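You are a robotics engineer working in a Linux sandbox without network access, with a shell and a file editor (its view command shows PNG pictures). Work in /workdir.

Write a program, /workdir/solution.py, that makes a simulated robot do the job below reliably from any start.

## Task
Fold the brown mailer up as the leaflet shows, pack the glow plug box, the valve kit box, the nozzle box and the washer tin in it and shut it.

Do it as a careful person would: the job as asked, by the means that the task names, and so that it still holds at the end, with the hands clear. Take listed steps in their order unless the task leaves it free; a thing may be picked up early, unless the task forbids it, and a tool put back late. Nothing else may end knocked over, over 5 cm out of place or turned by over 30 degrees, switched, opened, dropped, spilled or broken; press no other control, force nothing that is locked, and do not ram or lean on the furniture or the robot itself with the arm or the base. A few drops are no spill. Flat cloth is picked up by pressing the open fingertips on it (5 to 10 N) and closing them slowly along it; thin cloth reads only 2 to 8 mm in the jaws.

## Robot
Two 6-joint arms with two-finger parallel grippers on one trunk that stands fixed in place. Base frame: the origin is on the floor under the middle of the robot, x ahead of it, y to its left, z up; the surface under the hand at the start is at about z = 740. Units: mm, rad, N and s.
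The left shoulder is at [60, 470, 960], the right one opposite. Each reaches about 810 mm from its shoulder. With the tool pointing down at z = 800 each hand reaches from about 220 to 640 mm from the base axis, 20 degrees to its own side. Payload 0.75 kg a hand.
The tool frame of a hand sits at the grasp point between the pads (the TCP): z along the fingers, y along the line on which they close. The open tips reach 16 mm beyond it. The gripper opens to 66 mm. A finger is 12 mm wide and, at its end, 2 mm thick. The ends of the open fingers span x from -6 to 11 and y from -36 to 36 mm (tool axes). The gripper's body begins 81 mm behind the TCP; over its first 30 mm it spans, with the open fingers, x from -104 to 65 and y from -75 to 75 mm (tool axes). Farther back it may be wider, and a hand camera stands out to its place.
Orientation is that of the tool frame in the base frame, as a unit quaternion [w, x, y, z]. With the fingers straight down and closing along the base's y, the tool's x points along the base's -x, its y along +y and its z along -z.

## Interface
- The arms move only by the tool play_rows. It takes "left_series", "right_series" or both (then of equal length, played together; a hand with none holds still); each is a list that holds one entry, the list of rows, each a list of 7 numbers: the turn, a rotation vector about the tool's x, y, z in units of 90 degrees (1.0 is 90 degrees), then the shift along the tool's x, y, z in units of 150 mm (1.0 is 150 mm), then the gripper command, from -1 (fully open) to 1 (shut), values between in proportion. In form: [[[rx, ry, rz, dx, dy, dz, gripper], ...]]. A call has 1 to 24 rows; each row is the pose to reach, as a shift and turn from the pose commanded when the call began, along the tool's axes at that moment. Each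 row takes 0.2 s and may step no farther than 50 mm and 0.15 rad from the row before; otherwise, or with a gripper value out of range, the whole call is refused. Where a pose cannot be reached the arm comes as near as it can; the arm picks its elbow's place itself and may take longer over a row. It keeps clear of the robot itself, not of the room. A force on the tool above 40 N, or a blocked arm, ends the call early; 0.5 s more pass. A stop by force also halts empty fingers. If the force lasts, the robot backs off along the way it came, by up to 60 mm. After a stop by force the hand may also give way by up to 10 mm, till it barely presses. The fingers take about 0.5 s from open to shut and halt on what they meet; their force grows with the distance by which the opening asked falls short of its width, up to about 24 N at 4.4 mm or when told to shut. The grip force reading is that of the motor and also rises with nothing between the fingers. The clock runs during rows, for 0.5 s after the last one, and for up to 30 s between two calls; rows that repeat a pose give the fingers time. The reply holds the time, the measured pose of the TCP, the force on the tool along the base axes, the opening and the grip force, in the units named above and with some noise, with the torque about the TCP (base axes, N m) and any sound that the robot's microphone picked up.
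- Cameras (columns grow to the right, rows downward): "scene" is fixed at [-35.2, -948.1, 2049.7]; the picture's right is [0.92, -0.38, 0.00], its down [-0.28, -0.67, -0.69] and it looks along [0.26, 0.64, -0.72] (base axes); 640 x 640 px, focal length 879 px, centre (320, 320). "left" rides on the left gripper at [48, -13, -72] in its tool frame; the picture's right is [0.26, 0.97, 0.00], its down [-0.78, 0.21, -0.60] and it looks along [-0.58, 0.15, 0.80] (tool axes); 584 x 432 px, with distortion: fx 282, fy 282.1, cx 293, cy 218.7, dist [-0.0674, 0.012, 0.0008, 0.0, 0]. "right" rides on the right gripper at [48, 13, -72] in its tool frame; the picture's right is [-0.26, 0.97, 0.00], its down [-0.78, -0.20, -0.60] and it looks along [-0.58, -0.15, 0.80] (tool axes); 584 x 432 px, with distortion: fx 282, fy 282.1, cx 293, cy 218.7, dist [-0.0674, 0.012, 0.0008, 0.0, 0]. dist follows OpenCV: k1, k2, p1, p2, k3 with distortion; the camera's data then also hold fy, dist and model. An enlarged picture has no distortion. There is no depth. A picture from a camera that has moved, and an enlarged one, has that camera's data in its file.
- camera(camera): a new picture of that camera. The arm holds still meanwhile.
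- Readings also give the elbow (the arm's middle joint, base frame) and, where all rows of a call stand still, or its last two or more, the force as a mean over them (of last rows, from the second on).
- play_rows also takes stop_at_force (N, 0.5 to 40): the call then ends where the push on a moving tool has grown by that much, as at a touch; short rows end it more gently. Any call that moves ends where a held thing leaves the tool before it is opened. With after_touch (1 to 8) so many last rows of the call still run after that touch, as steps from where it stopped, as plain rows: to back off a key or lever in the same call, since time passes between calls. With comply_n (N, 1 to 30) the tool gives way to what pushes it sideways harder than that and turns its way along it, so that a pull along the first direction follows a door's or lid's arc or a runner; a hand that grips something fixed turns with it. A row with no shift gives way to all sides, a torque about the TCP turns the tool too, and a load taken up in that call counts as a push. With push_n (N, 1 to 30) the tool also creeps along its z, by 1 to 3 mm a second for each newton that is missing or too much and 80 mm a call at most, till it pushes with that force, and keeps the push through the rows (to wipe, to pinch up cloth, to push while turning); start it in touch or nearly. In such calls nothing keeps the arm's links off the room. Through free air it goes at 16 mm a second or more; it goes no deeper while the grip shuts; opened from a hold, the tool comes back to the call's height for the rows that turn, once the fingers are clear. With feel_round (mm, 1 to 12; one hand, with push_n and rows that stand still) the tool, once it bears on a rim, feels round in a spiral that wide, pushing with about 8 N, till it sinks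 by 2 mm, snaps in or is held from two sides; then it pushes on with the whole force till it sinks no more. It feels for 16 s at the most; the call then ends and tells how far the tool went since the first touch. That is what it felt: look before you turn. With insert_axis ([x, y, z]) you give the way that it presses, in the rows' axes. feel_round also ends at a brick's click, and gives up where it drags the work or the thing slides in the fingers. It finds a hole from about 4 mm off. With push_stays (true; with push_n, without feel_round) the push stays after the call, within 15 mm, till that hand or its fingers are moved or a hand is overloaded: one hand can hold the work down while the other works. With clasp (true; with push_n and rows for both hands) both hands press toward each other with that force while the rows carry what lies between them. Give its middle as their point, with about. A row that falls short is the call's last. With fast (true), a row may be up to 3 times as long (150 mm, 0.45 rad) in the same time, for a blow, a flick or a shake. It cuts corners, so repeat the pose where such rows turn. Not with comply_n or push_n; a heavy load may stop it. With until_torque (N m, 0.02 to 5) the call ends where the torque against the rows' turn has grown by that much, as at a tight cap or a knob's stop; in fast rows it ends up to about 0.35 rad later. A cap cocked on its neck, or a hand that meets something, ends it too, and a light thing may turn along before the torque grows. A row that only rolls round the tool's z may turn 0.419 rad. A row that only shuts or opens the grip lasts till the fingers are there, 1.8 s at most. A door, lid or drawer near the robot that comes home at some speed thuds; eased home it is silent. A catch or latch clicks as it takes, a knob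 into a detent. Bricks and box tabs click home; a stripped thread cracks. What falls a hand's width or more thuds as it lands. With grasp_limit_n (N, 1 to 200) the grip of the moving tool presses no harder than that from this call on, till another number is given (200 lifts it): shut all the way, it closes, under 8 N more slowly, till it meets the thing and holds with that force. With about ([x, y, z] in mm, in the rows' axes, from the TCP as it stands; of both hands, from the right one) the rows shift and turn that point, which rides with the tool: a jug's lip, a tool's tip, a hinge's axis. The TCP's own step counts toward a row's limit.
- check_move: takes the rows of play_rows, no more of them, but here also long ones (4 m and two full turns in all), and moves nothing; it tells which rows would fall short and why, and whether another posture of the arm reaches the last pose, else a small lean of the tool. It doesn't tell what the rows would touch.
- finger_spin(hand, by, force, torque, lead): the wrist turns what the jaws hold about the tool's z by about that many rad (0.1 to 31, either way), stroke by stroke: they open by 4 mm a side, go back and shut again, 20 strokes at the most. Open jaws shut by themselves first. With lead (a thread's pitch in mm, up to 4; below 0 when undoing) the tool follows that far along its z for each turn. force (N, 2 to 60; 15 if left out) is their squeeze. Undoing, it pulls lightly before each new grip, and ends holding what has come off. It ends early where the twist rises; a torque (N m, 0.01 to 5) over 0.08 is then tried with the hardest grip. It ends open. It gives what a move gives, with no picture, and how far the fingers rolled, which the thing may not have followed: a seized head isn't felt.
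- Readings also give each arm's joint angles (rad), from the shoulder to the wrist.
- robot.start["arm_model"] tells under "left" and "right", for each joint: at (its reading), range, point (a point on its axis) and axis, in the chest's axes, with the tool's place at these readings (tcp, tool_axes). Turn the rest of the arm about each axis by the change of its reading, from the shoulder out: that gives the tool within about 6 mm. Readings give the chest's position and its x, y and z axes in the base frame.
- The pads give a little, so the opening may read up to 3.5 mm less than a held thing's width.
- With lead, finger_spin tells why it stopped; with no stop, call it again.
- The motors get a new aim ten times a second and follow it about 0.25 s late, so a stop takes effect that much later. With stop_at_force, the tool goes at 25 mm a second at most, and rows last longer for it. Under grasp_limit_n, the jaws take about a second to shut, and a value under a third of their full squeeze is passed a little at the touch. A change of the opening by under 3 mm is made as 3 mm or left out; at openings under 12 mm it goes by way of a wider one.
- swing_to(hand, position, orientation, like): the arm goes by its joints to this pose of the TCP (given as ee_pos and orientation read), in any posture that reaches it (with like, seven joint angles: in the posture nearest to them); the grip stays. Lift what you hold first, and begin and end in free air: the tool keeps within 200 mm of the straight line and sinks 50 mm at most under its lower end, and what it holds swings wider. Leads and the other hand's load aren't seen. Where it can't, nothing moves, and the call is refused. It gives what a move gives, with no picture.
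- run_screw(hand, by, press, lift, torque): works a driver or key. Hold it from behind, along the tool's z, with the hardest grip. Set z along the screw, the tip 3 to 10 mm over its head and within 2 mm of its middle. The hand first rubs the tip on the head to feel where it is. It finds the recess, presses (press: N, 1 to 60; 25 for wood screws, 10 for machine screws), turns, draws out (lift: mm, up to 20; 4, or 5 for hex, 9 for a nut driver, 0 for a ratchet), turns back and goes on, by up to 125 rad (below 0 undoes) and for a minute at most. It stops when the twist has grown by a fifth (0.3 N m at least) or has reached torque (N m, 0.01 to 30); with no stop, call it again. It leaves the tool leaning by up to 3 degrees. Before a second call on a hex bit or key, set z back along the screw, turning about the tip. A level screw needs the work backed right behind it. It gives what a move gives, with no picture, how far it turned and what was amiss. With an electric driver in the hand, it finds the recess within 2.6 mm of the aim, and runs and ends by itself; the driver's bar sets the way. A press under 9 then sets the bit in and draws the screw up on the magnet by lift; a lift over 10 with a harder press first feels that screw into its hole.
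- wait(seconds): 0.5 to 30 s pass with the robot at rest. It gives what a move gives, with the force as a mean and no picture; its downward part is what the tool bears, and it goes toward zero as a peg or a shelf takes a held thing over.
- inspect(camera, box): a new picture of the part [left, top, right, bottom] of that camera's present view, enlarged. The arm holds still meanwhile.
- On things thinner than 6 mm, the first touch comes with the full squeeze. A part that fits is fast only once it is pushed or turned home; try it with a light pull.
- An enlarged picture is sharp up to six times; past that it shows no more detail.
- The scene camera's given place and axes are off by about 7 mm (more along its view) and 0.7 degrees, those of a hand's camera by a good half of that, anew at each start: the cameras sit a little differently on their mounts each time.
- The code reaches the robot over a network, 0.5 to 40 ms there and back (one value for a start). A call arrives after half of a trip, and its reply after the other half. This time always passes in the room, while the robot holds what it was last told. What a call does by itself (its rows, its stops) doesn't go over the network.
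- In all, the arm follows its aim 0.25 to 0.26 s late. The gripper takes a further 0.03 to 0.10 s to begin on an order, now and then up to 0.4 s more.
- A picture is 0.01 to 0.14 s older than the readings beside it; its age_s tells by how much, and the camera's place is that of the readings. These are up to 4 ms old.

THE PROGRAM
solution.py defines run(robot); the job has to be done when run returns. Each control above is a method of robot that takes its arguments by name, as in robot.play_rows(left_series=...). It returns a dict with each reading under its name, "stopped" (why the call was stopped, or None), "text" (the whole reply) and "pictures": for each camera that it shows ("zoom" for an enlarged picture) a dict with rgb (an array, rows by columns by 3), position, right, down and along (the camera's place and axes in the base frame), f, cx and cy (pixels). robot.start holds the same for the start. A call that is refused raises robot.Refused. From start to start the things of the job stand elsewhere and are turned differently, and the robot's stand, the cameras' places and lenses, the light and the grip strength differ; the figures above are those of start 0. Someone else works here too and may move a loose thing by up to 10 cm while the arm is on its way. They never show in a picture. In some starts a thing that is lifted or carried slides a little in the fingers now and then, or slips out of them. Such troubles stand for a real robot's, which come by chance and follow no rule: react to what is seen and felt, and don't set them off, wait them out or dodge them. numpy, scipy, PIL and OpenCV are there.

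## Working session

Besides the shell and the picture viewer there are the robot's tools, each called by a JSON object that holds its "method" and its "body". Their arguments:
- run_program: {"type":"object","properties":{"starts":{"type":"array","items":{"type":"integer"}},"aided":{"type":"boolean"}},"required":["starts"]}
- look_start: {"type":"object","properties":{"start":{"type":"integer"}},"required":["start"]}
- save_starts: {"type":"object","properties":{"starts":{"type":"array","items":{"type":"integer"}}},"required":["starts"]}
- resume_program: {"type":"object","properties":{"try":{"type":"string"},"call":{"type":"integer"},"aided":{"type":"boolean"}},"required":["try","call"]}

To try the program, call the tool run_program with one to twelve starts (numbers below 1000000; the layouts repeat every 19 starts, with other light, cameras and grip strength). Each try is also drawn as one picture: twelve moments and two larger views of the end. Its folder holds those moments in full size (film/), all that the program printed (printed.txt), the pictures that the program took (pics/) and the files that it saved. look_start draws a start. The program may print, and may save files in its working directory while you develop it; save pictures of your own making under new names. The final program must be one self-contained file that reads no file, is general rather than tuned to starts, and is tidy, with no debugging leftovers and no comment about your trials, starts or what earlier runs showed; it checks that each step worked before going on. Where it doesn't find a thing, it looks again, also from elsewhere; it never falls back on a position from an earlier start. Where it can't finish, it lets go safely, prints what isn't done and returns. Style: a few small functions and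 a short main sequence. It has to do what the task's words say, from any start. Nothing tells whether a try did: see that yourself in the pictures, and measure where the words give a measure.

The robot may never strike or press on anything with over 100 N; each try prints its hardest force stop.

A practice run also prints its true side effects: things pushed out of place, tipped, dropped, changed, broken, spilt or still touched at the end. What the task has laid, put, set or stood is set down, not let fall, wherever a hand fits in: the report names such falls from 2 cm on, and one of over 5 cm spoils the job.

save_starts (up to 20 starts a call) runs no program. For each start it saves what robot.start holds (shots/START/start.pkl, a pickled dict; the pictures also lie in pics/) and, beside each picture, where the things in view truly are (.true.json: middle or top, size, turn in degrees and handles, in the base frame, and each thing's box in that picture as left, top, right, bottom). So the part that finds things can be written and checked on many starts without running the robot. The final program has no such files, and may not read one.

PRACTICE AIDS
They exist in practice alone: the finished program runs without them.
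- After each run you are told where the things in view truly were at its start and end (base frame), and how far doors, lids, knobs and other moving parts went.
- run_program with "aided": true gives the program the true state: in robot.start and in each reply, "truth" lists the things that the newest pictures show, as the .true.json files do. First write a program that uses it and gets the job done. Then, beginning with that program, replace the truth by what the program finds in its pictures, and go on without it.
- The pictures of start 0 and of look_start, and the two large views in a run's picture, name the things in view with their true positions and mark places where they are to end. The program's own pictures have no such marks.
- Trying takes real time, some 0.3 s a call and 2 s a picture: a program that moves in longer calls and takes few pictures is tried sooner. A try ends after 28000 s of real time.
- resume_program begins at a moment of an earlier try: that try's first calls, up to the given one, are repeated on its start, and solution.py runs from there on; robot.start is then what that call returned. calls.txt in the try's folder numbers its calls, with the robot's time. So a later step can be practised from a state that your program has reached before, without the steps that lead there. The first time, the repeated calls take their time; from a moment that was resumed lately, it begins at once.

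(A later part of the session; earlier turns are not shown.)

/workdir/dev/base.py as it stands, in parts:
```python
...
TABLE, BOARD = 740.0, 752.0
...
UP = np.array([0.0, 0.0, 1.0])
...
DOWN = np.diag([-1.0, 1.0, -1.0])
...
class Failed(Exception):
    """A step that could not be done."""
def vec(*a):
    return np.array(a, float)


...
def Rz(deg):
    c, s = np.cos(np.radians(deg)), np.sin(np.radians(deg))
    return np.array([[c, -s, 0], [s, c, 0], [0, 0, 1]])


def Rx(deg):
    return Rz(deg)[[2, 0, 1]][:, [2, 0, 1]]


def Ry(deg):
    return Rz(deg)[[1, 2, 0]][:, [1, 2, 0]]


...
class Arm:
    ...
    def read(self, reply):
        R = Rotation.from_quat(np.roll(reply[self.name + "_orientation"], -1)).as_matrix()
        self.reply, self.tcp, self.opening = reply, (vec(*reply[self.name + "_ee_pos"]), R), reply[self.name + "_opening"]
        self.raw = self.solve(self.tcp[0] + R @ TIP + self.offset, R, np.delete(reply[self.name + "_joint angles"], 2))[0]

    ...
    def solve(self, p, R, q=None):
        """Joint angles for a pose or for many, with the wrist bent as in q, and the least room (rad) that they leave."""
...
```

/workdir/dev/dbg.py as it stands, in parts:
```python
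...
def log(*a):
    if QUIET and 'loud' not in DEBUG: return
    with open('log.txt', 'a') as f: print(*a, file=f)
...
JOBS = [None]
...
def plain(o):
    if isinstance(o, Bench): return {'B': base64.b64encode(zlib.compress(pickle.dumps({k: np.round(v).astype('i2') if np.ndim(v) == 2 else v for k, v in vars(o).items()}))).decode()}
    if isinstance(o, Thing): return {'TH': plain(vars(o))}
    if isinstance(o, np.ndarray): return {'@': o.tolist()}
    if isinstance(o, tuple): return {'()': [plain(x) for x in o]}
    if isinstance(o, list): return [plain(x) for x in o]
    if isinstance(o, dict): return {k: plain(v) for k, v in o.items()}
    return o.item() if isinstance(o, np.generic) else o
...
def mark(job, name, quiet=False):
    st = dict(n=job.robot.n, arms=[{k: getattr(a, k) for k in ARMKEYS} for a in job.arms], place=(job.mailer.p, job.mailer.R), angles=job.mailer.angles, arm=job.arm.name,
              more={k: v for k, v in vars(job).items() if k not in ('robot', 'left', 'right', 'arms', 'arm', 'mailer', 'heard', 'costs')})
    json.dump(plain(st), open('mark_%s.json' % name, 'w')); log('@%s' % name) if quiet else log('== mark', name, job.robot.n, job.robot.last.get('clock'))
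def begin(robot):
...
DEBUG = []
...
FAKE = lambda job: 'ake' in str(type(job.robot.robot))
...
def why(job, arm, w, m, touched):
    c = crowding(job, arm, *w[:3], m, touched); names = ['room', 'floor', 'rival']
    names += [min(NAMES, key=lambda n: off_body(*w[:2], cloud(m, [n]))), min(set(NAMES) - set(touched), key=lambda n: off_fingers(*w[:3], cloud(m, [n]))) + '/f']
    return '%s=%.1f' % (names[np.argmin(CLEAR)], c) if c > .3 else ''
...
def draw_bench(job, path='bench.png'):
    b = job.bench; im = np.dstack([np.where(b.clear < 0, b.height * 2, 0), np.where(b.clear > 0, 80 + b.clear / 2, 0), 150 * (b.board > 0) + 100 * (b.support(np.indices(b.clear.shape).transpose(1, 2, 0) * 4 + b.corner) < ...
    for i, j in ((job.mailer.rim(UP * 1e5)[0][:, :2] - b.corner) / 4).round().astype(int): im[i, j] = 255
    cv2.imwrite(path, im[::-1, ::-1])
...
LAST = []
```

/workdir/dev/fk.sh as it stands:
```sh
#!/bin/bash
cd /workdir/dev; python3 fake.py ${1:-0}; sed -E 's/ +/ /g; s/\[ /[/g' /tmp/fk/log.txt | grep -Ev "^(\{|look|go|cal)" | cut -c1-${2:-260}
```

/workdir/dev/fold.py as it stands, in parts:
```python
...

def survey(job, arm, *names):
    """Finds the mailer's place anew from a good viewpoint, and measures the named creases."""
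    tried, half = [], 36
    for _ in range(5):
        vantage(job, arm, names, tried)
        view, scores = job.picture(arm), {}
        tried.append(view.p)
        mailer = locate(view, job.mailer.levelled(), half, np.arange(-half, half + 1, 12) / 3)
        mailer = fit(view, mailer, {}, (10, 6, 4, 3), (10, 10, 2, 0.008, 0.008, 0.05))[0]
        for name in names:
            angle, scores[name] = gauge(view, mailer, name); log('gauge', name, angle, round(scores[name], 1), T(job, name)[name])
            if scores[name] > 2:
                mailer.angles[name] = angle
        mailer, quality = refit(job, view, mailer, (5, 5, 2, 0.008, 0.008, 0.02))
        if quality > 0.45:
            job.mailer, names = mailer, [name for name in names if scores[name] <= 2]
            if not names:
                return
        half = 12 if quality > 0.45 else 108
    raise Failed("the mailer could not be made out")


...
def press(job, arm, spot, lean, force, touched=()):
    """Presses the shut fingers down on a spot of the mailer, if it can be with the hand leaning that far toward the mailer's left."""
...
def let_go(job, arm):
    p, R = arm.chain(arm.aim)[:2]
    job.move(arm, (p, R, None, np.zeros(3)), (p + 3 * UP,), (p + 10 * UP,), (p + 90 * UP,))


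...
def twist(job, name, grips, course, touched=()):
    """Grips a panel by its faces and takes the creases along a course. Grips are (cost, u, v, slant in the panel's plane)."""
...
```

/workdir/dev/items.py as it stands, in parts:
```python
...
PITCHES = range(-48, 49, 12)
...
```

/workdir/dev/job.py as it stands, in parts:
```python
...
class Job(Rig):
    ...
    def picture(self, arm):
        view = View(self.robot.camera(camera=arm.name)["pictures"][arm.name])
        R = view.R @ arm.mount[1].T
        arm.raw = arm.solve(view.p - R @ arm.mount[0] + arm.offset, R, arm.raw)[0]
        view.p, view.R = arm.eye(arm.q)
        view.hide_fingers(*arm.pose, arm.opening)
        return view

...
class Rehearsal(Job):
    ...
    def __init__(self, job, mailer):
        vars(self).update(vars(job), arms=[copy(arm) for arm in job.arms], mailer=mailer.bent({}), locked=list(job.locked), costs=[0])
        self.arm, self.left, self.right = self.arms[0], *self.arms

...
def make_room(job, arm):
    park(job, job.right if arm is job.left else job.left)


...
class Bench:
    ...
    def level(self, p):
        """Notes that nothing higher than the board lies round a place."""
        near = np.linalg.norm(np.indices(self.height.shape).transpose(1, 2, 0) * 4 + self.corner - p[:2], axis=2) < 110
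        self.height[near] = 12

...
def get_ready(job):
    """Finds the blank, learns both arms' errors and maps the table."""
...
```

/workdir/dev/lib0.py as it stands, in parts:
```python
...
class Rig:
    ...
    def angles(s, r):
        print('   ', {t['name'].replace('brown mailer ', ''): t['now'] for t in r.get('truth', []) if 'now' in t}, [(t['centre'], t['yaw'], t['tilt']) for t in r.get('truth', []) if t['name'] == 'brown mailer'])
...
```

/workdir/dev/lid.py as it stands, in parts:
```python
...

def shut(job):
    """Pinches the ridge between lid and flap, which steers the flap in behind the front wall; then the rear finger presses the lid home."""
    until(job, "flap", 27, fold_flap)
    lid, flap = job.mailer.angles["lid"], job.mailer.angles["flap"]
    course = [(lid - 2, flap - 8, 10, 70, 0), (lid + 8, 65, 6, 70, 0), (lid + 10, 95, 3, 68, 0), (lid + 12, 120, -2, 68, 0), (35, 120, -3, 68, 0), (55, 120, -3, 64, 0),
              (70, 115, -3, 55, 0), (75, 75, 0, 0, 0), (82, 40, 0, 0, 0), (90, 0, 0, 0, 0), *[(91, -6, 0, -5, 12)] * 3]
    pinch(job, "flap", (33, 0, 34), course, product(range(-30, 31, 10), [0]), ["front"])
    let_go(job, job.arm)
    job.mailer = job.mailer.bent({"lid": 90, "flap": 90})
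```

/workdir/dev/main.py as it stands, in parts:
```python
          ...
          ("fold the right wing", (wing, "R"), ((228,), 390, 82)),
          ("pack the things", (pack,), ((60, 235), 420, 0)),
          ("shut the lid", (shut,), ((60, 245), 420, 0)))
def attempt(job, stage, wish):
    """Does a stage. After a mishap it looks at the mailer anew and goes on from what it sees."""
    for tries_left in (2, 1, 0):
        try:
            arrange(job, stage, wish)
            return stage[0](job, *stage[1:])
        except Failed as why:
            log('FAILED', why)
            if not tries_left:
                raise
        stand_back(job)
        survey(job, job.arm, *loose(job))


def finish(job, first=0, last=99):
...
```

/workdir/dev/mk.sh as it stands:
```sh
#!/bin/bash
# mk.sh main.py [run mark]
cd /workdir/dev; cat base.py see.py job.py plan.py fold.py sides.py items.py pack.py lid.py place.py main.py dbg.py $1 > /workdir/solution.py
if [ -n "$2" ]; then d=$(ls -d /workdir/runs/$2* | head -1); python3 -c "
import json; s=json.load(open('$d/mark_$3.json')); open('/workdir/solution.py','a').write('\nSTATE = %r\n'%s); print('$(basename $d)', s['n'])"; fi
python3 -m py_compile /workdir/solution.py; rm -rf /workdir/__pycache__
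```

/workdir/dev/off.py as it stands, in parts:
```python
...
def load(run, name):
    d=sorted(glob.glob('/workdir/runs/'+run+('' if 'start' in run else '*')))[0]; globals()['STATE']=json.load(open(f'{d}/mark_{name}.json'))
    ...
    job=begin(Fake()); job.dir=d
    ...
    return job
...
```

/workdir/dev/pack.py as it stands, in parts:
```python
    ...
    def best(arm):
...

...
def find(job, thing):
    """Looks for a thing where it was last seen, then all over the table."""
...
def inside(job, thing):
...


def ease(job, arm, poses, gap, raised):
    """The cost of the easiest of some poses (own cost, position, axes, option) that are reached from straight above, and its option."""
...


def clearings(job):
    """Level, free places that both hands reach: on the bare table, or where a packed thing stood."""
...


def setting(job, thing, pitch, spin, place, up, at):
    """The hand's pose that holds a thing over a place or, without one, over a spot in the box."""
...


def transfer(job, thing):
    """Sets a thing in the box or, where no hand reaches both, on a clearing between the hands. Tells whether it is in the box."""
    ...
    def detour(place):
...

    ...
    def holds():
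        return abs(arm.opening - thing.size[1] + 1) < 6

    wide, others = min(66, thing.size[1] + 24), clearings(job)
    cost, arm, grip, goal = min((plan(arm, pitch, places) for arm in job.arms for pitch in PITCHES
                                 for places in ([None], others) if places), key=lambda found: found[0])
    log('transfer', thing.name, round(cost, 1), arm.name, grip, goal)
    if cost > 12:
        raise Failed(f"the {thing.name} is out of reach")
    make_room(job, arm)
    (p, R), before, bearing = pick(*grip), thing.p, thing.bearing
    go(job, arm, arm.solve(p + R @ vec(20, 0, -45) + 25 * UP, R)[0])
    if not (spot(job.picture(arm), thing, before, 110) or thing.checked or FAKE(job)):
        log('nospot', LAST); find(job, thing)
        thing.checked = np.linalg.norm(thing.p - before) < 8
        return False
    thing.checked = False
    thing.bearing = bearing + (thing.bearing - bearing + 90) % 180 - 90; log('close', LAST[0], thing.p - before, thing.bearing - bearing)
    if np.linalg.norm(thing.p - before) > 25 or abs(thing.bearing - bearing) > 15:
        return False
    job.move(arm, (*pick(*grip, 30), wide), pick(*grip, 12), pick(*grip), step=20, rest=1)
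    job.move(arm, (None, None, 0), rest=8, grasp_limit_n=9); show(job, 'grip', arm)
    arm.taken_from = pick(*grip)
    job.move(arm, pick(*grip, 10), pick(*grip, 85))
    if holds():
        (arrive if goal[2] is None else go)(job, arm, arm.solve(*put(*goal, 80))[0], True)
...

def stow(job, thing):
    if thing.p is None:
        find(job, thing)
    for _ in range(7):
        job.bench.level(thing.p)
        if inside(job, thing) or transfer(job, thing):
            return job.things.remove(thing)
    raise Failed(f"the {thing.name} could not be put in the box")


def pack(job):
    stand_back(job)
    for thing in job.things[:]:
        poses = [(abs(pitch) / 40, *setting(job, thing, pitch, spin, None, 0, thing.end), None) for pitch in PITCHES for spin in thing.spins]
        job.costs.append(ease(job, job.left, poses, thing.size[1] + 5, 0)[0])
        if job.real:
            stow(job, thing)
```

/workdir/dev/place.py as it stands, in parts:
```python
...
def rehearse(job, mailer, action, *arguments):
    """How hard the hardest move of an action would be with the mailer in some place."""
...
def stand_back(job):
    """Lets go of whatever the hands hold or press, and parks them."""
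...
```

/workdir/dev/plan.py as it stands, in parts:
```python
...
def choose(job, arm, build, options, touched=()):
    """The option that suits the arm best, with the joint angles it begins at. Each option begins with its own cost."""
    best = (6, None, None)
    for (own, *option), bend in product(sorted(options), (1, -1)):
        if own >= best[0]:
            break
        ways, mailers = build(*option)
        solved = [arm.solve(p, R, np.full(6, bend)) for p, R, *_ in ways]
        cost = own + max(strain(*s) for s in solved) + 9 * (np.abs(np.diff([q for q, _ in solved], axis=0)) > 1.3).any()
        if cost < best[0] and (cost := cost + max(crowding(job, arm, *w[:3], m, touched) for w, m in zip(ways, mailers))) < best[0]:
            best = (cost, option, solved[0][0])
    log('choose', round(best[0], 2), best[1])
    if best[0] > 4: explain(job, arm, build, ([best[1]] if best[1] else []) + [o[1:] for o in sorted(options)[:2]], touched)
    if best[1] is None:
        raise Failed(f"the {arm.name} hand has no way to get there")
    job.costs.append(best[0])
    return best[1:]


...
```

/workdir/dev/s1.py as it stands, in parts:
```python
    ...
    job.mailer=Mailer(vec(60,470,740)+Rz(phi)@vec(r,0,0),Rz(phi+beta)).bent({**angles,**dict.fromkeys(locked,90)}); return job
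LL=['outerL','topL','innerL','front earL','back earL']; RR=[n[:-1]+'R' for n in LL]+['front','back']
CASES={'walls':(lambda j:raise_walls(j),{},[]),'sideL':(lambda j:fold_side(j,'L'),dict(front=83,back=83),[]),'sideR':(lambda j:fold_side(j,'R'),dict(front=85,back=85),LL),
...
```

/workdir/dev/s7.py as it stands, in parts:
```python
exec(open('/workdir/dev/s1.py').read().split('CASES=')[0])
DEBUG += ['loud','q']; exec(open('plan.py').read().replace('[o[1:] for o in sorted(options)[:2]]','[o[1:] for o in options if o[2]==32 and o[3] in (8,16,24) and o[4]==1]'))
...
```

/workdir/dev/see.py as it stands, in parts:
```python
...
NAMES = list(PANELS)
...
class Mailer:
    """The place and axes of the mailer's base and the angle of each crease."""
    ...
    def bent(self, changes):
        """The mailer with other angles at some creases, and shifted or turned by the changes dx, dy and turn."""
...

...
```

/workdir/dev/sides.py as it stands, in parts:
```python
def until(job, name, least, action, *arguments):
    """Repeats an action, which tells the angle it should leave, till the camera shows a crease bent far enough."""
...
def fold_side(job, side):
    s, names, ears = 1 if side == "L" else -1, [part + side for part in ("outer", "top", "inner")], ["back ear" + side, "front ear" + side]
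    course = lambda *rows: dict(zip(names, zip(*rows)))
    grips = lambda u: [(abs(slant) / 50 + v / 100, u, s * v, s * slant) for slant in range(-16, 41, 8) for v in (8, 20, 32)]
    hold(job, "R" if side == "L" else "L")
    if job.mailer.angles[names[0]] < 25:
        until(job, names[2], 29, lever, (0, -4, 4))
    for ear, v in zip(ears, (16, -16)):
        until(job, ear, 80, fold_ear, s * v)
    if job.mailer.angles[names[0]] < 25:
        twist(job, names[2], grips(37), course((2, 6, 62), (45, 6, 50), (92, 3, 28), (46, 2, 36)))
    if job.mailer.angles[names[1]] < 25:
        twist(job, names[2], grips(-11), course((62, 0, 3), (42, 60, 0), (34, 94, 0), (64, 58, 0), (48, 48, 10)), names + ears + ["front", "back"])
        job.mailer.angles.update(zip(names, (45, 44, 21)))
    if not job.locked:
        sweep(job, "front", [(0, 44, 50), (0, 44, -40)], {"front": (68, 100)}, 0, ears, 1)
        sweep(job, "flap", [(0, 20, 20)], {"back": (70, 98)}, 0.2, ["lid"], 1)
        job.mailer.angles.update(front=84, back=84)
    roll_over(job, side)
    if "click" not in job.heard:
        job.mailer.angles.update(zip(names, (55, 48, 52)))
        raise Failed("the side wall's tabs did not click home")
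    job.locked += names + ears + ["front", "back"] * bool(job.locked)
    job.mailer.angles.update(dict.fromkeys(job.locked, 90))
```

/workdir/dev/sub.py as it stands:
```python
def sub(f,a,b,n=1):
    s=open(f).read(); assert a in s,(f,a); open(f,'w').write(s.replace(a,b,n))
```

```bash
cd /workdir/dev; python3 - <<'E'
import json,glob,numpy as np,cv2
ims=[]
for k in range(19):
    T={}
    for f in glob.glob('/workdir/shots/%d/pics/*.true.json'%k):
        d=json.load(open(f)); d=d if isinstance(d,list) else d.get('things',d)
        for t in d: T[t['name']]=t
    im=np.full((200,300,3),255,'u1'); px=lambda x,y:(int(170-y/4),int(250-x/4))
    for n,t in T.items():
        if 'size' not in t or 'centre' not in t or n.startswith('brown mailer '): continue
        c=np.array(t['centre']); s=t['size']; a=np.radians(t.get('yaw',0)); R=np.array([[np.cos(a),-np.sin(a)],[np.sin(a),np.cos(a)]])
        if n=='brown mailer':
            a+=np.pi/2; R=np.array([[np.cos(a),-np.sin(a)],[np.sin(a),np.cos(a)]]); h=[(-112,91),(-94,141),(-55,141),(-50,216),(50,216),(55,141),(193,132),(268,70)]; P=np.array(h+[(x,-y) for x,y in h[::-1]])@R.T+c[:2]
            cv2.polylines(im,[np.array([px(*p) for p in P])],True,(0,100,200),1); continue
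        P=np.array([(1,1),(1,-1),(-1,-1),(-1,1)])*np.array(s[:2])/2@R.T+c[:2]
        cv2.polylines(im,[np.array([px(*p) for p in P])],True,(200,0,0),1)
        if max(s[:2])>110 or s[2]>25: cv2.putText(im,'%d'%(c[2]+s[2]/2-740),px(c[0],c[1]+30),0,.35,(0,0,0))
    cv2.putText(im,str(k),(3,14),0,.5,(0,0,255)); cv2.circle(im,px(60,470),110,(0,200,0)); cv2.circle(im,px(60,-470),165,(0,200,0)); im[0]=0; im[:,0]=0; ims.append(im)
ims.append(ims[0]*0)
cv2.imwrite('/workdir/pics/m2.png',np.vstack([np.hstack(ims[i:i+5]) for i in range(0,20,5)]))
E
```

```text
(no output)
```

View /workdir/pics/m2.png

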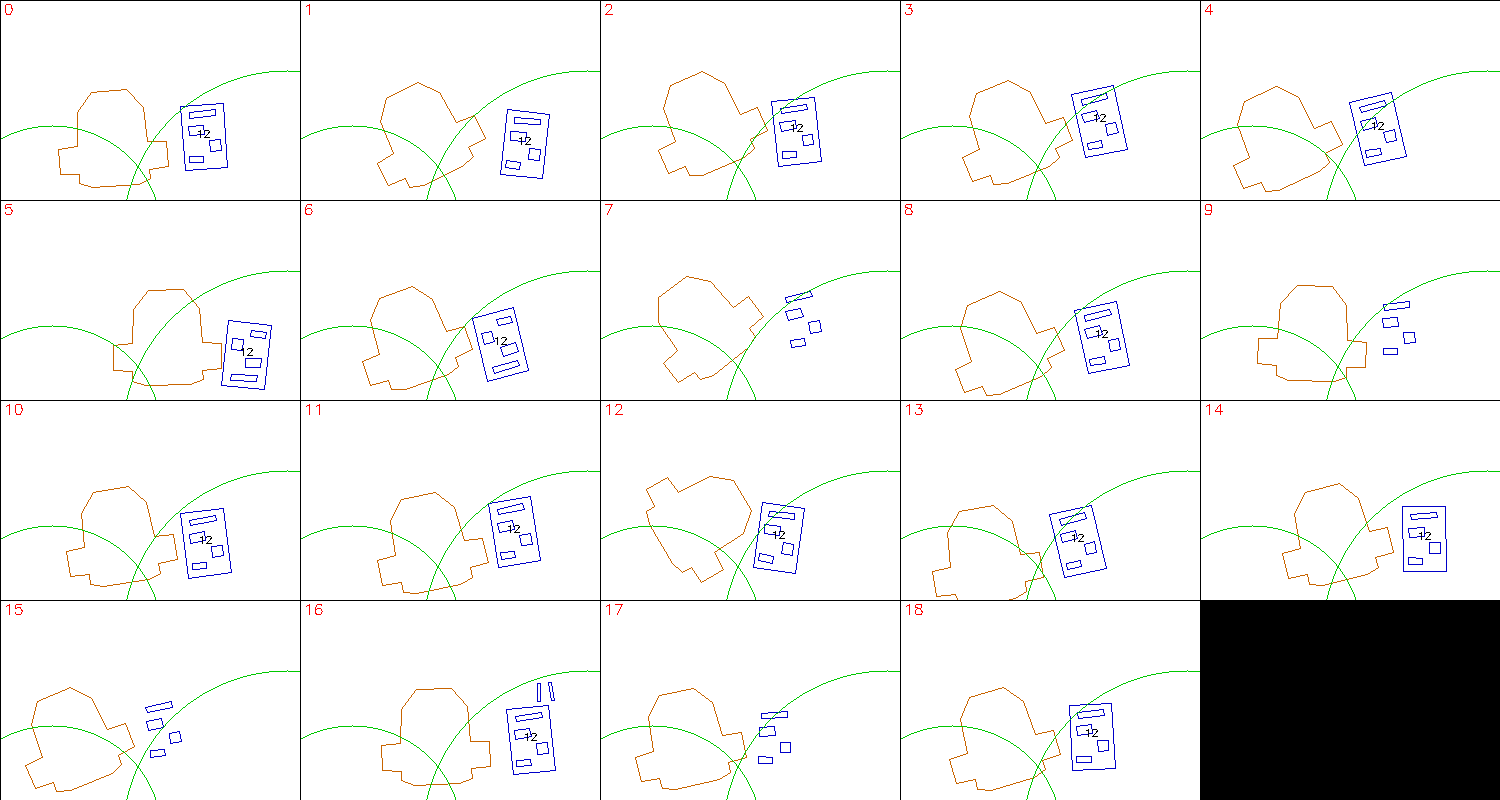

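View /workdir/pics/m.png

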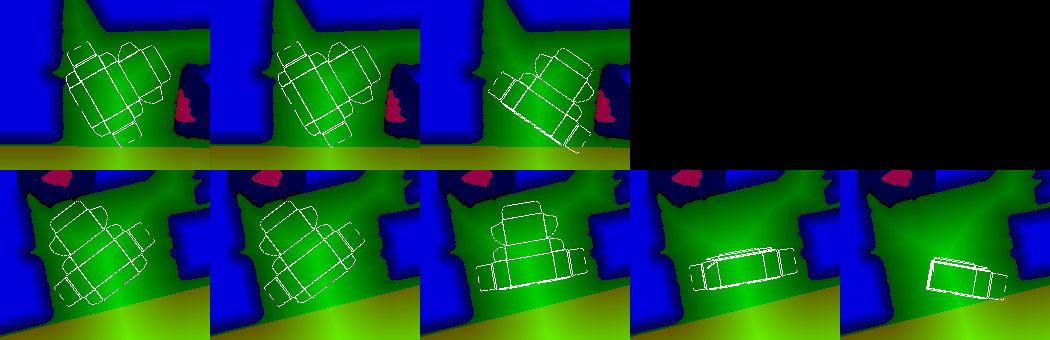

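```bash
cd /workdir/dev; grep -n "^def " lid.py sides.py | tr '\n' ' '; python3 - <<'E'
from sub import sub
sub('lid.py','''def shut(job):
    """Pinches''','''def tuck(job, name):
    """Pinches''')
sub('lid.py','''    until(job, "flap", 27, fold_flap)
''','')
sub('lid.py','''    job.mailer = job.mailer.bent({"lid": 90, "flap": 90})
''','''    job.mailer.angles["flap"] = 90
    return 90


def press_lid(job, name):
    press(job, job.arm, (-38, 0, 60), 0, 15, NAMES)
    let_go(job, job.arm)
    return 90


def shut(job):
    until(job, "flap", 27, fold_flap)
    until(job, "lid", 70, tuck)
    until(job, "lid", 87, press_lid)
''')
sub('main.py','''        except Failed as why:
            log('FAILED', why)''','''        except (Failed, job.robot.Refused) as why:
            log('FAILED', why)''')
sub('main.py','''        except Failed as why:
            print(''','''        except (Failed, job.robot.Refused) as why:
            print(''')
E
cat > m20.py <<'E'
def run(robot):
    job = begin(robot); get_ready(job); mark(job, 'cal'); draw_bench(job); finish(job)
E
cat > m21.py <<'E'
def run(robot):
    job = begin(robot); finish(job)
E
cat fake.py | head -60; ./mk.sh m21.py 069_start7 cal
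```

```text
lid.py:3:def pinch(job, name, spot, course, slants, touched=()): lid.py:28:def fold_wing(job, name): lid.py:39:def fold_flap(job, name): lid.py:45:def wing(job, side): lid.py:51:def shut(job): sides.py:3:def until(job, name, least, action, *arguments): sides.py:14:def hold(job, side): sides.py:25:def lift_back(job, name): sides.py:34:def fold_wall(job, name): sides.py:43:def lift_front(job): sides.py:47:def raise_front(job): sides.py:52:def raise_back(job): sides.py:59:def fold_ear(job, name, v): sides.py:64:def fold_side(job, side): # dry run of solution.py against a kinematic stand-in that draws what the program believes
import sys,pickle,json,numpy as np,os,cv2,traceback
os.makedirs('/tmp/fk',exist_ok=True); os.chdir('/tmp/fk'); open('log.txt','w').close()
ns={}; exec(compile(open('/workdir/solution.py').read(),'/workdir/solution.py','exec'),ns)
from scipy.spatial.transform import Rotation as Rot
class Fake:
    class Refused(Exception): pass
    def __init__(s,n):
        s.start=pickle.load(open(f'/workdir/shots/{n}/start.pkl','rb')); s.things=json.load(open(f'/workdir/shots/{n}/pics/000_scene.true.json'))['things']
        t=[t for t in s.things if t['name']=='brown mailer'][0]; s.place=(*t['centre'][:2],t['yaw']+90)
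        s.r={k:v for k,v in s.start.items() if k!='pictures'}; s.A={h:ns['Arm'](h,s.start) for h in ('left','right')}; s.t=0; s.calls=0; s.pics=0; s.trail=[]
        st=ns['unplain'](ns.get('STATE'))
        if st:
            for h,d in zip(('left','right'),st['arms']): s.A[h].raw=d['aim']-d['zero']; s.set(h,*d['cmd']); s.r[h+'_opening']=d['gap']
            s.start.update(s.r)
    def set(s,h,p,R,q=None):
        a=s.A[h]; a.cmd=(p,R); q,m=a.solve(p+R@ns['TIP'],R,a.raw if q is None else q); a.raw=q
        job=ns['JOBS'][0]
        if job is not None:
            b=getattr(job,h)
            if not hasattr(b,'fix'): pass
        s.r[h+'_joint angles']=np.insert(q,2,0).tolist(); s.r[h+'_ee_pos']=p.tolist(); s.r[h+'_orientation']=np.roll(Rot.from_matrix(R).as_quat(),1).tolist()
    def rep(s):
        job=ns['JOBS'][0]; s.calls+=1; s.r['clock']=round(s.t,1); s.r['text']='clock'; s.r['stopped']=None
        for a in job.arms: p,R=a.chain(a.aim-a.zero)[:2]; p=p-a.offset; s.r[a.name+'_ee_pos']=(p-R@ns['TIP']).tolist(); s.r[a.name+'_orientation']=np.roll(Rot.from_matrix(R).as_quat(),1).tolist(); s.r[a.name+'_joint angles']=np.insert(a.aim-a.zero,2,0).tolist(); s.r[a.name+'_opening']=max(s.r[a.name+'_opening'],getattr(s,'least',2.5))
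        return dict(s.r)
    def play_rows(s,left_series=None,right_series=None,**k):
        for h,S in (('left',left_series),('right',right_series)):
            if S is None: continue
            p0,R0=s.A[h].cmd; pp,RR=p0,R0; n=len(S[0])
            for row in S[0]:
                p=p0+R0@np.array(row[3:6])*150; R=R0@Rot.from_rotvec(np.array(row[:3])*np.pi/2).as_matrix()
                assert np.linalg.norm(p-pp)<50*(3 if k.get('fast') else 1) and Rot.from_matrix(RR.T@R).magnitude()<.15*(3 if k.get('fast') else 1),('step',p-pp,Rot.from_matrix(RR.T@R).magnitude())
                pp,RR=p,R; s.r[h+'_opening']=33*(1-row[6])
            s.set(h,p,R)
        s.t+=.5+.2*n; return s.rep()
    def swing_to(s,hand,position,orientation,like=None):
        s.set(hand,np.array(position),Rot.from_quat(np.roll(orientation,-1)).as_matrix(),np.delete(like,2)); s.t+=2; return s.rep()
    def wait(s,seconds): s.t+=seconds; return s.rep()
    def camera(s,camera):
        job=ns['JOBS'][0]; pic=dict(s.start['pictures'][camera]); s.pics+=1
        if camera!='scene':
            a=getattr(job,camera); p,R=a.chain(a.raw)[:2]; p,R=p-a.offset+R@a.mount[0],R@a.mount[1]; pic.update(position=p.tolist(),right=R[:,0],down=R[:,1],along=R[:,2])
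            m=job.mailer if any(job.mailer.angles.values()) or ns.get('STATE') or np.linalg.norm(job.mailer.p[:2]-s.place[:2])>30 else ns['Mailer'](np.r_[s.place[:2],740],ns['Rz'](s.place[2]))
            v=ns['View'](pic,a.eye(a.q) if ns.get('STATE') or m is job.mailer else None); im=np.zeros_like(pic['rgb']); im[:]=(85,125,95); polys=[]
            for R,t,(_,_,_,o) in zip(*m.frames(),ns['PANELS'].values()):
                o=np.concatenate([np.linspace(a,b,8,endpoint=False) for a,b in zip(o,np.roll(o,-1,0))])
                z=1.5+1.5*np.sign(((v.p-t)@R)[2]-1.5); P=np.c_[o,np.full(len(o),z)]@R.T+t; polys.append((P[:,2].max()>746,-np.linalg.norm(P.mean(0)-v.p),v.project(P),.6+.4*abs(R[:,2]@[.3,.4,.87])))
            for _,_,uv,k in sorted(polys,key=lambda p:p[:2]): cv2.fillPoly(im,[(uv.clip(-2000,2000)*16).astype('i4')],(205*k,165*k,120*k),cv2.LINE_AA,4)
            pic['rgb']=im
        return dict(clock=s.t,text='',stopped=None,pictures={camera:pic})
    def inspect(s,camera,box): return dict(clock=s.t,text='',stopped=None,pictures={'zoom':s.start['pictures'][camera]})
for n in sys.argv[1:]:
    ns['JOBS'][0]=None; ns['fit_lens']=lambda *a:None; f=Fake(int(n))
    try: ns['run'](f); print('ok',n,f.calls,'calls',f.pics,'pics',round(f.t),'s')
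    except Exception as e: print(n,'FAILED',repr(e),[(f.name,f.lineno) for f in traceback.extract_tb(e.__traceback__)[1:]])
069_start7 33
```

```bash
cd /workdir/dev; cat > m22.py <<'E'
def spot(view, thing, near, half, floor=BOARD):
    if thing.p is None:
        t = [t for t in JOBS[0].robot.robot.things if t['name'] == thing.name][0]; thing.p, thing.bearing = vec(*t['centre']), t['yaw']
    LAST[:] = [0]; return True
def run(robot):
    job = begin(robot); finish(job)
E
./mk.sh m22.py 069_start11 cal; time ./fk.sh 11 130 | grep -Ev "^(@|way|thread|choose|gauge|lifter|gripped)" | head -70
```

```text
069_start11 33
11 FAILED TypeError('Object of type range is not JSON serializable') [('run', 1731), ('finish', 1599), ('attempt', 1586), ('arrange', 1537), ('stand_back', 1568), ('park', 525), ('go', 794), ('mark', 1674), ('dump', 181), ('_iterencode', 435), ('_iterencode_dict', 409), ('_iterencode_dict', 409), ('_iterencode_list', 328), ('_iterencode_dict', 409), ('_iterencode_dict', 409), ('_iterencode', 442), ('default', 182)]
here [352.6 142.3 740. ] 12 3.181743519781403 [3.7 3.2] []
real	0m2.284s
user	0m2.422s
sys	0m0.047s
```

```bash
cd /workdir/dev; python3 - <<'E'
from sub import sub
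sub('dbg.py',"{'TH': plain(vars(o))}","{'TH': plain(dict(name=o.name, p=o.p, bearing=o.bearing))}")
E
./mk.sh m22.py 069_start11 cal; time ./fk.sh 11 130 | grep -Ev "^(@|way|thread|choose|gauge|lifter|gripped)" | head -70
```

```text
069_start11 33
Not done: fold the left side, fold the left wing, fold the right side, fold the right wing, pack the things, shut the lid. The reason: the mailer could not be made out.
ok 11 238 calls 48 pics 655 s
here [352.6 142.3 740. ] 12 3.181743519781403 [3.7 3.2] []
there 1.5 1.5 [0.6 0.5] []
== mark s1 67 59.500000000000014
here [381.8 157.6 740. ] 12 0.01297791658466152 [0.3 0.5] []
== mark s2 82 105.49999999999999
here [382.9 156.5 740. ] 12 inf [1.1 1.1 3.3] [Failed('the left hand has no way to get there'), 4]
there 1.5 1.5 [0.6 0.6 0.3 0.9 1.2 1.1 0.7] [Failed('the left hand has no way to get there'), 4]
== mark s3 181 338.3000000000001
here [324.7 122.5 740. ] -4 inf [1.3 0.9] [Failed('the left hand has no way to get there'), 3]
there 0.6 4.987671824331555 [0.4 0.8 0.6 1.9 3.7 0.2 0.8 5. ] [Failed('the left hand has no way to get there'), 3]
there 0.5 4.987671824331555 [0.3 0.8 0.7 4.6 3.7 0.1 0.8] [Failed('the left hand has no way to get there'), 8]
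there 0.7 4.987671824331555 [0.4 0.8 0.7 4.3 4.5 0.2 0.7 5.1] [Failed('the left hand has no way to get there'), 8]
there 0.5 4.987671824331555 [0.3 0.9 0.6] [Failed('the left hand has no way to get there'), 4]
there 0.5 3.7881657758584026 [0.4 0.7 0.5 0.7 3.8 0.1 1. 1.4] [Failed('the left hand has no way to get there'), 4]
there 0.6 3.757420494259542 [0.4 0.8 0.6 0.9 3.8 0.1 0.9 2. ] [Failed('the left hand has no way to get there'), 4]
there 0.5 3.5777273710552597 [0.4 0.7 0.6 1.1 3.6 0.3 0.7 3.5] [Failed('the left hand has no way to get there'), 4]
there 0.6 3.5777273710552597 [0.4 0.7 0.5 0.7 3.8 0.1 0.9 1.4] [Failed('the left hand has no way to get there'), 4]
there 0.6 3.5777273710552597 [0.5 0.7 0.6 0.9 3.7 0.1 0.9 1. ] [Failed('the left hand cannot reach [465. 248. 767.]'), 9]
pinch 552.0 tips [-15. 89.9 26.1] [-15. 87.4 26.1] err [0. 0. 0.] F [-0.4 1. -0.6] T [0.4 -0.2 -0.1] op 2.5 0.1
pinch 556.5 tips [-15. 89.9 26.1] [-15. 87.4 26.1] err [0. 0. 0.] F [-0.4 1. -0.6] T [0.4 -0.2 -0.1] op 2.5 0.1
pinch 561.0 tips [-15. 89.9 26.1] [-15. 87.4 26.1] err [0. 0. 0.] F [-0.4 1. -0.6] T [0.4 -0.2 -0.1] op 2.5 0.1
FAILED the side wall's tabs did not click home
here [360. 121.1 740. ] -20 inf [0.4 5. ] [Failed('the left hand has no way to fold the front earL'), 3]
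there 0.2 inf [0.3 5.4] [Failed('the left hand has no way to fold the front earL'), 3]
there 0.1 inf [0.4 5.8] [Failed('the left hand has no way to fold the front earL'), 3]
there 0.1 inf [0.3 5.4] [Failed('the left hand has no way to fold the front earL'), 3]
there 0.2 inf [0.4 5.8] [Failed('the left hand has no way to fold the front earL'), 3]
there 0.1 inf [0.3 5.5] [Failed('the left hand has no way to fold the front earL'), 3]
there 0.1 inf [0.3 5.1] [Failed('the left hand has no way to fold the front earL'), 3]
there 0.2 inf [0.4 6. ] [Failed('the left hand has no way to fold the front earL'), 3]
there 0.2 inf [0.4 5.6] [Failed('the left hand has no way to fold the front earL'), 3]
there 0.1 inf [0.4 5.6] [Failed('the left hand has no way to fold the front earL'), 3]
there 0.1 inf [0.4 5.3] [Failed('the left hand has no way to fold the front earL'), 3]
there 0.1 inf [0.3 5.9] [Failed('the left hand has no way to fold the front earL'), 3]
there 0.2 inf [0.5 6.1] [Failed('the left hand has no way to fold the front earL'), 3]
there 0.2 inf [0.4 5.4] [Failed('the left hand has no way to fold the front earL'), 3]
there 0.3 inf [0.4 6.6] [Failed('the left hand has no way to fold the front earL'), 3]
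there 0.1 inf [0.3 5.8] [Failed('the left hand has no way to fold the front earL'), 3]
there 0.1 inf [0.3 5.3] [Failed('the left hand has no way to fold the front earL'), 3]
FAILED there is no place where the hands can do it
real	2m7.386s
user	2m55.955s
sys	0m21.210s
```

```bash
cd /workdir/dev; sed -i "s/s.r\['text'\]='clock'/s.r['text']='clock click'/" fake.py; cat > s9.py <<'E'
exec(open('/workdir/dev/s1.py').read().split('CASES=')[0])
DEBUG += ['loud']; exec(open('plan.py').read().replace('if best[0] > 4: explain','if best[0] > 1.3: explain').replace('[o[1:] for o in sorted(options)[:2]]','[]'))
j=load('069_start11','cal')
for x,y,b in ((408,132,-25),(360,121,-20)):
    j.mailer=Mailer(vec(x,y,740),Rz(b)).bent({'front':84,'back':84,'innerL':36,'back earL':88,'front earL':88}); print(rehearse(j,j.mailer,fold_side,'L'),WHY)
E
time python3 s9.py | grep -v "\] -1\|thread" | cut -c1-260
```

```text
choose 1.06 [37, 8, 24, 1]
gripped 2
choose 2.88 [-11, 32, 40, 1]
  why [-11, 32, 40, 1] 1 ||||JUMP[ 2.3 -2.9  0.3  3. ]|||front=1.1|front=1.1||
gripped 2
choose 2.03 [0, -24, -1]
  why [0, -24, -1] 1 |||||flap=0.6|flap=0.7|flap=0.8|flap=0.5
2.879351961711563 []
choose 1.57 [37, 20, 16, 1]
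  why [37, 20, 16, 1] 1 |room=0.7|||||flap=0.4||
gripped 2
choose 2.7 [-11, 32, 40, 1]
  why [-11, 32, 40, 1] 1 |||JUMP[ 2.5 -3.1  0.4 -2.8]|JUMP|||front=1.1|front=1.1||
gripped 2
choose 3.48 [15, -18, -1]
  why [15, -18, -1] 1 room=2.3|room=1.2||||flap=0.7|flap=1.2|lid=1.1|lid=1.1
3.479054156753117 []
real	0m9.686s
user	0m8.464s
sys	0m1.224s
```

```bash
cd /workdir/dev; python3 - <<'E'
from sub import sub
sub('sides.py','''    grips = lambda u: [(abs(slant) / 50 + v / 100, u, s * v, s * slant) for slant in range(-16, 41, 8) for v in (8, 20, 32)]
''','''    grips = lambda u, best: [(abs(slant - best) / 50 + abs(v - best) / 100, u, s * v, s * slant) for slant in range(-16, 41, 8) for v in (8, 20, 32)]
''')
sub('sides.py','''    for ear, v in zip(ears, (16, -16)):
        until(job, ear, 80, fold_ear, s * v)
    if job.mailer.angles[names[0]] < 25:
        twist(job, names[2], grips(37),''','''        for ear, v in zip(ears, (16, -16)):
            until(job, ear, 80, fold_ear, s * v)
        twist(job, names[2], grips(37, 8),''')
sub('sides.py','grips(-11)','grips(-11, 32)')
w='plan.py' if 'def survey' in open('plan.py').read() else 'fold.py'
sub(w,'''            if not names:
                return
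''','''            if not names or len(tried) > 2:
                return
''')
E
./mk.sh m22.py 069_start11 cal; cp /tmp/fk/mark_s3.json /workdir/runs/069_start11/mark_fk3.json;  ./mk.sh m22.py 069_start11 fk3; time ./fk.sh 11 130 | grep -Ev "^(@|way|thread|choose|gauge|lifter|gripped)" | head -70
```

```text
069_start11 33
069_start11 181
Not done: pack the things, shut the lid. The reason: the glow plug box is out of reach.
ok 11 268 calls 47 pics 701 s
here [324.7 122.5 740. ] -4 -0.5 [] []
== mark s1 181 0.0
here [324.7 122.5 740. ] -4 -0.23358172579294134 [0.3] []
== mark s2 190 29.6
here [324.2 119.5 740. ] -4 -0.5 [] []
== mark s3 190 29.6
here [324.2 119.5 740. ] -4 inf [1.5 0.8] [Failed('the left hand has no way to get there'), 3]
there 0.1 4.463817620800738 [0.4 0.8 0.5 1.7 1.9 0.2 0.8 4.5] [Failed('the left hand has no way to get there'), 3]
there 0.0 4.463817620800738 [0.3 0.9 0.7 3.1 2.1 0.1 0.9] [Failed('the left hand has no way to get there'), 8]
there 0.2 4.463817620800738 [0.4 0.9 0.7 3.5 5.9 0.2 0.7 4.5] [Failed('the left hand has no way to get there'), 8]
there 0.0 4.463817620800738 [0.3 1.1 0.6] [Failed('the left hand has no way to get there'), 4]
there 0.0 2.0000390816549976 [0.4 0.8 0.4 0.5 2. 0.1 1. 1.3] [Failed('the left hand has no way to get there'), 4]
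pinch 232.5 tips [-30. 89.9 26.1] [-30. 87.4 26.1] err [0. -0. 0.] F [-0.5 1. -0.6] T [0.4 -0.1 -0.1] op 2.5 0.1
== mark s4 288 235.6
here [417.8 136.8 740. ] -26 inf [] [Failed('the left hand has no way to get there'), 1]
there 0.1 1.67401973117656 [0.3 1.7 1.2] [Failed('the left hand has no way to get there'), 1]
== mark s5 332 335.9000000000001
here [383.7 140.4 740. ] -15 inf [] [Failed('the right hand has no way to get there'), 1]
there 1.4 1.4587156878581347 [0.2 1.5 1.4 0.8 0.3 0.2 0.9 0.6] [Failed('the right hand has no way to get there'), 1]
pin 394.6 tips [9.9 82. 65.6] [-38.1 82. 65.5] err [-0. -0. 0.] F [0.1 -0.1 0.8] T [0.2 0. 0.1] op 48.0 0.0
pinch 580.5 tips [-0. -89.9 26.1] [-0. -87.4 26.1] err [-0. 0. 0.] F [0.1 -1.1 -0.6] T [-0.3 0.3 -0.1] op 2.5 0.1
== mark s6 446 583.6
here [327.2 122.8 740. ] 176 0.9735410914967362 [0.2 1.5] [Failed('the right hand has no way to get there'), 1]
== mark s7 467 626.2000000000005
here [325.9 125.1 740. ] 175 -0.1891343769175678 [0.2 0.3 0.3 0.3] [Failed('the right hand has no way to get there'), 1]
hover right 0.5
find glow [563. -163. 762.] -78 wash [441. -224. 761.] -81 nozz [379. -152. 762.] -84 valv [495. -143. 761.] -78
transfer glow plug box 31.9 right (-36, 180, -22) (-36, 180, None)
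FAILED the glow plug box is out of reach
here [322.7 126.7 740. ] 175 -0.2 [0.1 0.3 0.3 0.3] [Failed('the right hand has no way to get there'), 1]
transfer glow plug box 31.9 right (-36, 180, -22) (-36, 180, None)
FAILED the glow plug box is out of reach
here [321. 127.9 740. ] 175 0.6040445432663071 [0.1 0.3 0.3 1.1] [Failed('the right hand has no way to get there'), 1]
transfer glow plug box 31.9 right (-36, 180, -22) (-36, 180, None)
FAILED the glow plug box is out of reach
real	1m22.228s
user	1m45.624s
sys	0m11.944s
```

```bash
cd /workdir/dev; cp /tmp/fk/mark_s7.json /workdir/runs/069_start11/mark_fk7.json; cat > s9.py <<'E'
exec(open('/workdir/dev/off.py').read())
j=load('069_start11','fk7'); t=j.things[0]; t.p=vec(563,-163,762); t.bearing=-78; j.bench.level(t.p)
print(len(clearings(j)), j.mailer.angles)
def pick(pitch, spin, roll, up=0):
    R = Rz(t.bearing + spin) @ Rx(roll) @ Ry(pitch) @ DOWN
    return t.p + (3 - abs(roll) / 5) * R[:, 2] + up * UP, R
for arm in j.arms:
  for pitch in PITCHES:
    a,g=ease(j, arm, [(abs(r) / 15, *pick(pitch, s, r), (pitch, s, r)) for s in t.spins for r in (0, -11, 11, -22, 22)], 46, 20)
    p,R=pick(*g); w=why(j,arm,(p+20*UP,R,46),j.mailer,()); 
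    b,goal=ease(j,arm,[(0,*setting(j,t,pitch,s,None,0,t.end),s) for s in t.spins],27,0)
    print(arm.name,pitch,round(a,1),g,w,arm.solve(p,R),round(b,1),goal)
E
python3 s9.py
```

```text
0 {'base': 0.0, 'front': 90, 'back': 90, 'lid': -13.241318740936755, 'flap': 0.0, 'front earL': 90, 'back earL': 90, 'wingL': 101.73226964358804, 'outerL': 90, 'topL': 90, 'innerL': 90, 'front earR': 90, 'back earR': 90, 'wingR': 95.71062175996694, 'outerR': 90, 'topR': 90, 'innerR': 90}
left -48 99.0 (-48, 0, 0)  (array([ 0.8,  1.5,  0.2,  0.6,  0.8, -0.8]), np.float64(-0.6817997613499793)) 16.0 0
left -36 99.0 (-36, 0, 0)  (array([ 0.8,  1.4,  0.2,  0.4,  1. , -0.7]), np.float64(-0.8820644671639646)) 16.0 0
left -24 99.0 (-24, 0, 0)  (array([ 0.8,  1.4,  0.2,  0.2,  1.2, -0.6]), np.float64(-1.1408859100547464)) 7.7 0
left -12 99.0 (-12, 0, 0)  (array([ 0.9,  1.4,  0.2,  0.1,  1.4, -0.5]), np.float64(-1.4469523510049165)) 0.1 0
left 0 99.0 (0, 0, 0)  (array([ 0.9,  1.4,  0.2, -0. ,  1.6, -0.5]), np.float64(-1.7868872178752249)) 0.2 180
left 12 99.0 (12, 180, 0)  (array([0.9, 1.4, 0.2, 0.1, 1.4, 2.6]), np.float64(-1.4048788670340453)) 0.1 180
left 24 99.0 (24, 180, 0)  (array([0.8, 1.4, 0.2, 0.2, 1.2, 2.6]), np.float64(-1.1042490408601555)) 0.4 180
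left 36 99.0 (36, 180, 0)  (array([0.8, 1.4, 0.2, 0.4, 1. , 2.5]), np.float64(-0.852466665819023)) 11.1 180
left 48 99.0 (48, 180, 0)  (array([0.8, 1.5, 0.2, 0.6, 0.8, 2.3]), np.float64(-0.6605358398858283)) 16.0 180
right -48 16.7 (-48, 180, 0) room=16.0 (array([ 0.3,  1.1,  1. ,  0.9,  1.2, -1.9]), np.float64(0.12920273416103534)) 16.6 180
right -36 14.2 (-36, 180, -22) room=12.5 (array([ 0.4,  0.8,  1.4,  1. ,  0.7, -2.3]), np.float64(0.3752267909740271)) 16.8 180
right -24 0.6 (-24, 180, 0)  (array([ 0.4,  1. ,  0.9,  0.4,  1.2, -1.5]), np.float64(0.1791193920015619)) 106.7 0
right -12 0.7 (-12, 180, 0)  (array([ 0.5,  1.1,  0.8,  0.2,  1.2, -1.3]), np.float64(0.14382072141659852)) 99.1 0
right 0 1.2 (0, 0, 11)  (array([ 0.6,  0.9,  1. , -0.1,  1. ,  2. ]), np.float64(0.27394851270444176)) 99.1 0
right 12 1.4 (12, 0, 0) room=0.7 (array([0.5, 1.1, 0.8, 0.2, 1.2, 1.8]), np.float64(0.15119040279216556)) 99.1 0
right 24 2.1 (24, 180, -22)  (array([ 0.8,  1.1,  0.9, -0.6,  1.2, -0.7]), np.float64(0.16630478917150948)) 99.4 180
right 36 16.7 (36, 0, 0) room=16.0 (array([0.4, 1.1, 0.9, 0.7, 1.1, 1.4]), np.float64(0.16833338424859012)) 16.8 0
right 48 16.8 (48, 0, 0) room=16.0 (array([0.3, 1.1, 1. , 0.9, 1.2, 1.2]), np.float64(0.12105065504841517)) 16.6 0
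```

```bash
cd /workdir/dev; python3 - <<'E'
import json,glob,numpy as np
for k in range(19):
    T={}
    for f in glob.glob('/workdir/shots/%d/pics/*.true.json'%k):
        for t in json.load(open(f))['things']: T[t['name']]=t
    o=[]
    for n in ('glow plug box','washer tin','nozzle box','valve kit box'):
        c=np.array(T[n]['centre'][:2]); o.append('%s(%d,%d) L%d R%d'%(n[0],*c,np.linalg.norm(c-(60,470)),np.linalg.norm(c-(60,-470))))
    print(k,'  '.join(o))
E
grep -h "^transfer" /workdir/runs/078*/log.txt | cut -c1-120
```

```text
0 g(544,-130) L770 R591  w(418,-182) L743 R459  n(362,-106) L650 R472  v(478,-105) L710 R554
1 g(515,-230) L834 R514  w(381,-258) L795 R384  n(340,-173) L701 R408  v(454,-193) L771 R481
2 g(564,-96) L757 R627  w(440,-152) L728 R495  n(381,-78) L635 R506  v(497,-73) L697 R590
3 g(603,-98) L785 R658  w(485,-167) L765 R521  n(419,-99) L672 R516  v(534,-82) L727 R612
4 g(573,-12) L703 R687  w(455,-81) L677 R554  n(389,-14) L585 R562  v(504,3) L644 R648
5 g(288,-296) L799 R286  w(422,-269) L822 R414  n(462,-354) L916 R418  v(348,-333) L853 R318
6 g(333,-144) L671 R425  w(449,-72) L667 R556  n(516,-138) L760 R564  v(402,-158) L715 R462
7 g(612,-115) L804 R656  w(492,-181) L781 R519  n(428,-113) L689 R512  v(543,-98) L745 R609
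8 g(539,-111) L752 R598  w(420,-178) L741 R463  n(355,-110) L650 R465  v(471,-94) L697 R557
9 g(576,-107) L774 R630  w(449,-158) L738 R498  n(394,-82) L645 R511  v(510,-81) L711 R594
10 g(518,-132) L756 R569  w(395,-190) L740 R436  n(335,-118) L649 R446  v(451,-110) L699 R531
11 g(563,-163) L808 R589  w(441,-224) L791 R453  n(379,-152) L699 R450  v(495,-143) L751 R544
12 g(539,-47) L704 R639  w(404,-71) L641 R526  n(366,15) L548 R573  v(480,-9) L637 R623
13 g(524,-11) L668 R652  w(407,-82) L652 R520  n(340,-16) L560 R533  v(454,4) L610 R616
14 g(536,-216) L834 R539  w(407,-261) L809 R405  n(355,-182) L715 R412  v(471,-187) L774 R499
15 g(571,43) L665 R724  w(450,-21) L627 R594  n(387,49) L533 R613  v(502,61) L602 R690
16 g(531,-235) L847 R526  w(406,-289) L834 R390  n(348,-215) L743 R384  v(465,-211) L792 R480
17 g(539,-18) L683 R658  w(410,-62) L636 R537  n(359,18) L541 R572  v(475,11) L618 R635
18 g(544,-84) L735 R619  w(417,-133) L700 R490  n(363,-56) L607 R513  v(479,-58) L674 R587
transfer glow plug box 4.2 right (-12, 0, 0) (-12, 60, array([320.,   0., 740.]))
transfer glow plug box 0.5 left (0, 0, 0) (0, 180, None)
transfer washer tin 3.4 right (0, 0, 0) (0, 200, array([320.,   0., 740.]))
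transfer washer tin 0.3 left (0, 80, 0) (0, 180, None)
transfer washer tin 0.5 left (0, 100, 0) (0, 180, None)
transfer nozzle box 3.4 right (0, 0, 0) (0, 200, array([320.,   0., 740.]))
transfer nozzle box 1.2 left (0, 0, 0) (0, 180, None)
transfer valve kit box 3.8 right (-12, 0, 0) (-12, 60, array([320.,   0., 740.]))
transfer valve kit box 0.9 left (12, 0, 0) (12, 180, None)
```

```bash
cd /workdir/dev; python3 - <<'E'
from sub import sub
s=open('pack.py').read(); i=s.index('def stow(job, thing):')
open('pack.py','w').write(s[:i]+'''def stow(job, thing):
    for _ in range(7):
        job.bench.level(thing.p)
        if inside(job, thing) or transfer(job, thing):
            return job.things.remove(thing)
    raise Failed(f"the {thing.name} could not be put in the box")


def find_things(job):
    stand_back(job)
    for thing in job.things:
        if thing.p is None and job.real:
            find(job, thing)


def pack(job):
    for thing in job.things[:]:
        stow(job, thing)
    if not job.real:
        shut(job)
''')
sub('pack.py','return abs(arm.opening - thing.size[1] + 1) < 6','return abs(arm.opening - thing.size[1] + 1) < 6 or not job.real')
sub('pack.py','''is out of reach")
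''','''is out of reach")
    job.costs.append((cost - detour(goal[2])) / 2)
''')
sub('pack.py','if not (spot(job.picture(arm), thing, before, 110) or thing.checked or FAKE(job)):','if job.real and not (spot(job.picture(arm), thing, before, 110) or thing.checked):')
sub('pack.py',"log('close', LAST[0],","log('close', LAST[:1],")
sub('job.py','locked=list(job.locked), costs=[0])','locked=list(job.locked), costs=[0],\n                          things=[copy(thing) for thing in job.things], vacated=list(job.vacated))')
sub('main.py','("pack the things", (pack,), ((60, 235), 420, 0)),','("find the things", (find_things,), None),\n          ("pack the things", (pack,), ((60, 240), 360, 0)),')
sub('lid.py','''def shut(job):
''','''def shut(job):
    make_room(job, job.arm)
''')
E
sed -i 's/finish(job)$/finish(job, 7)/' m22.py; ./mk.sh m22.py 069_start11 fk7; time ./fk.sh 11 130 | grep -Ev "^(@|thread|choose|gauge|lifter|gripped|grip|put|close)" | head -70
```

```text
069_start11 467
11 FAILED TypeError('Value after * must be an iterable, not NoneType') [('run', 1737), ('finish', 1605), ('attempt', 1592), ('arrange', 1543)]
here [325.9 125.1 740. ] 175 -0.5 [] []
real	0m0.442s
user	0m0.609s
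sys	0m0.042s
```

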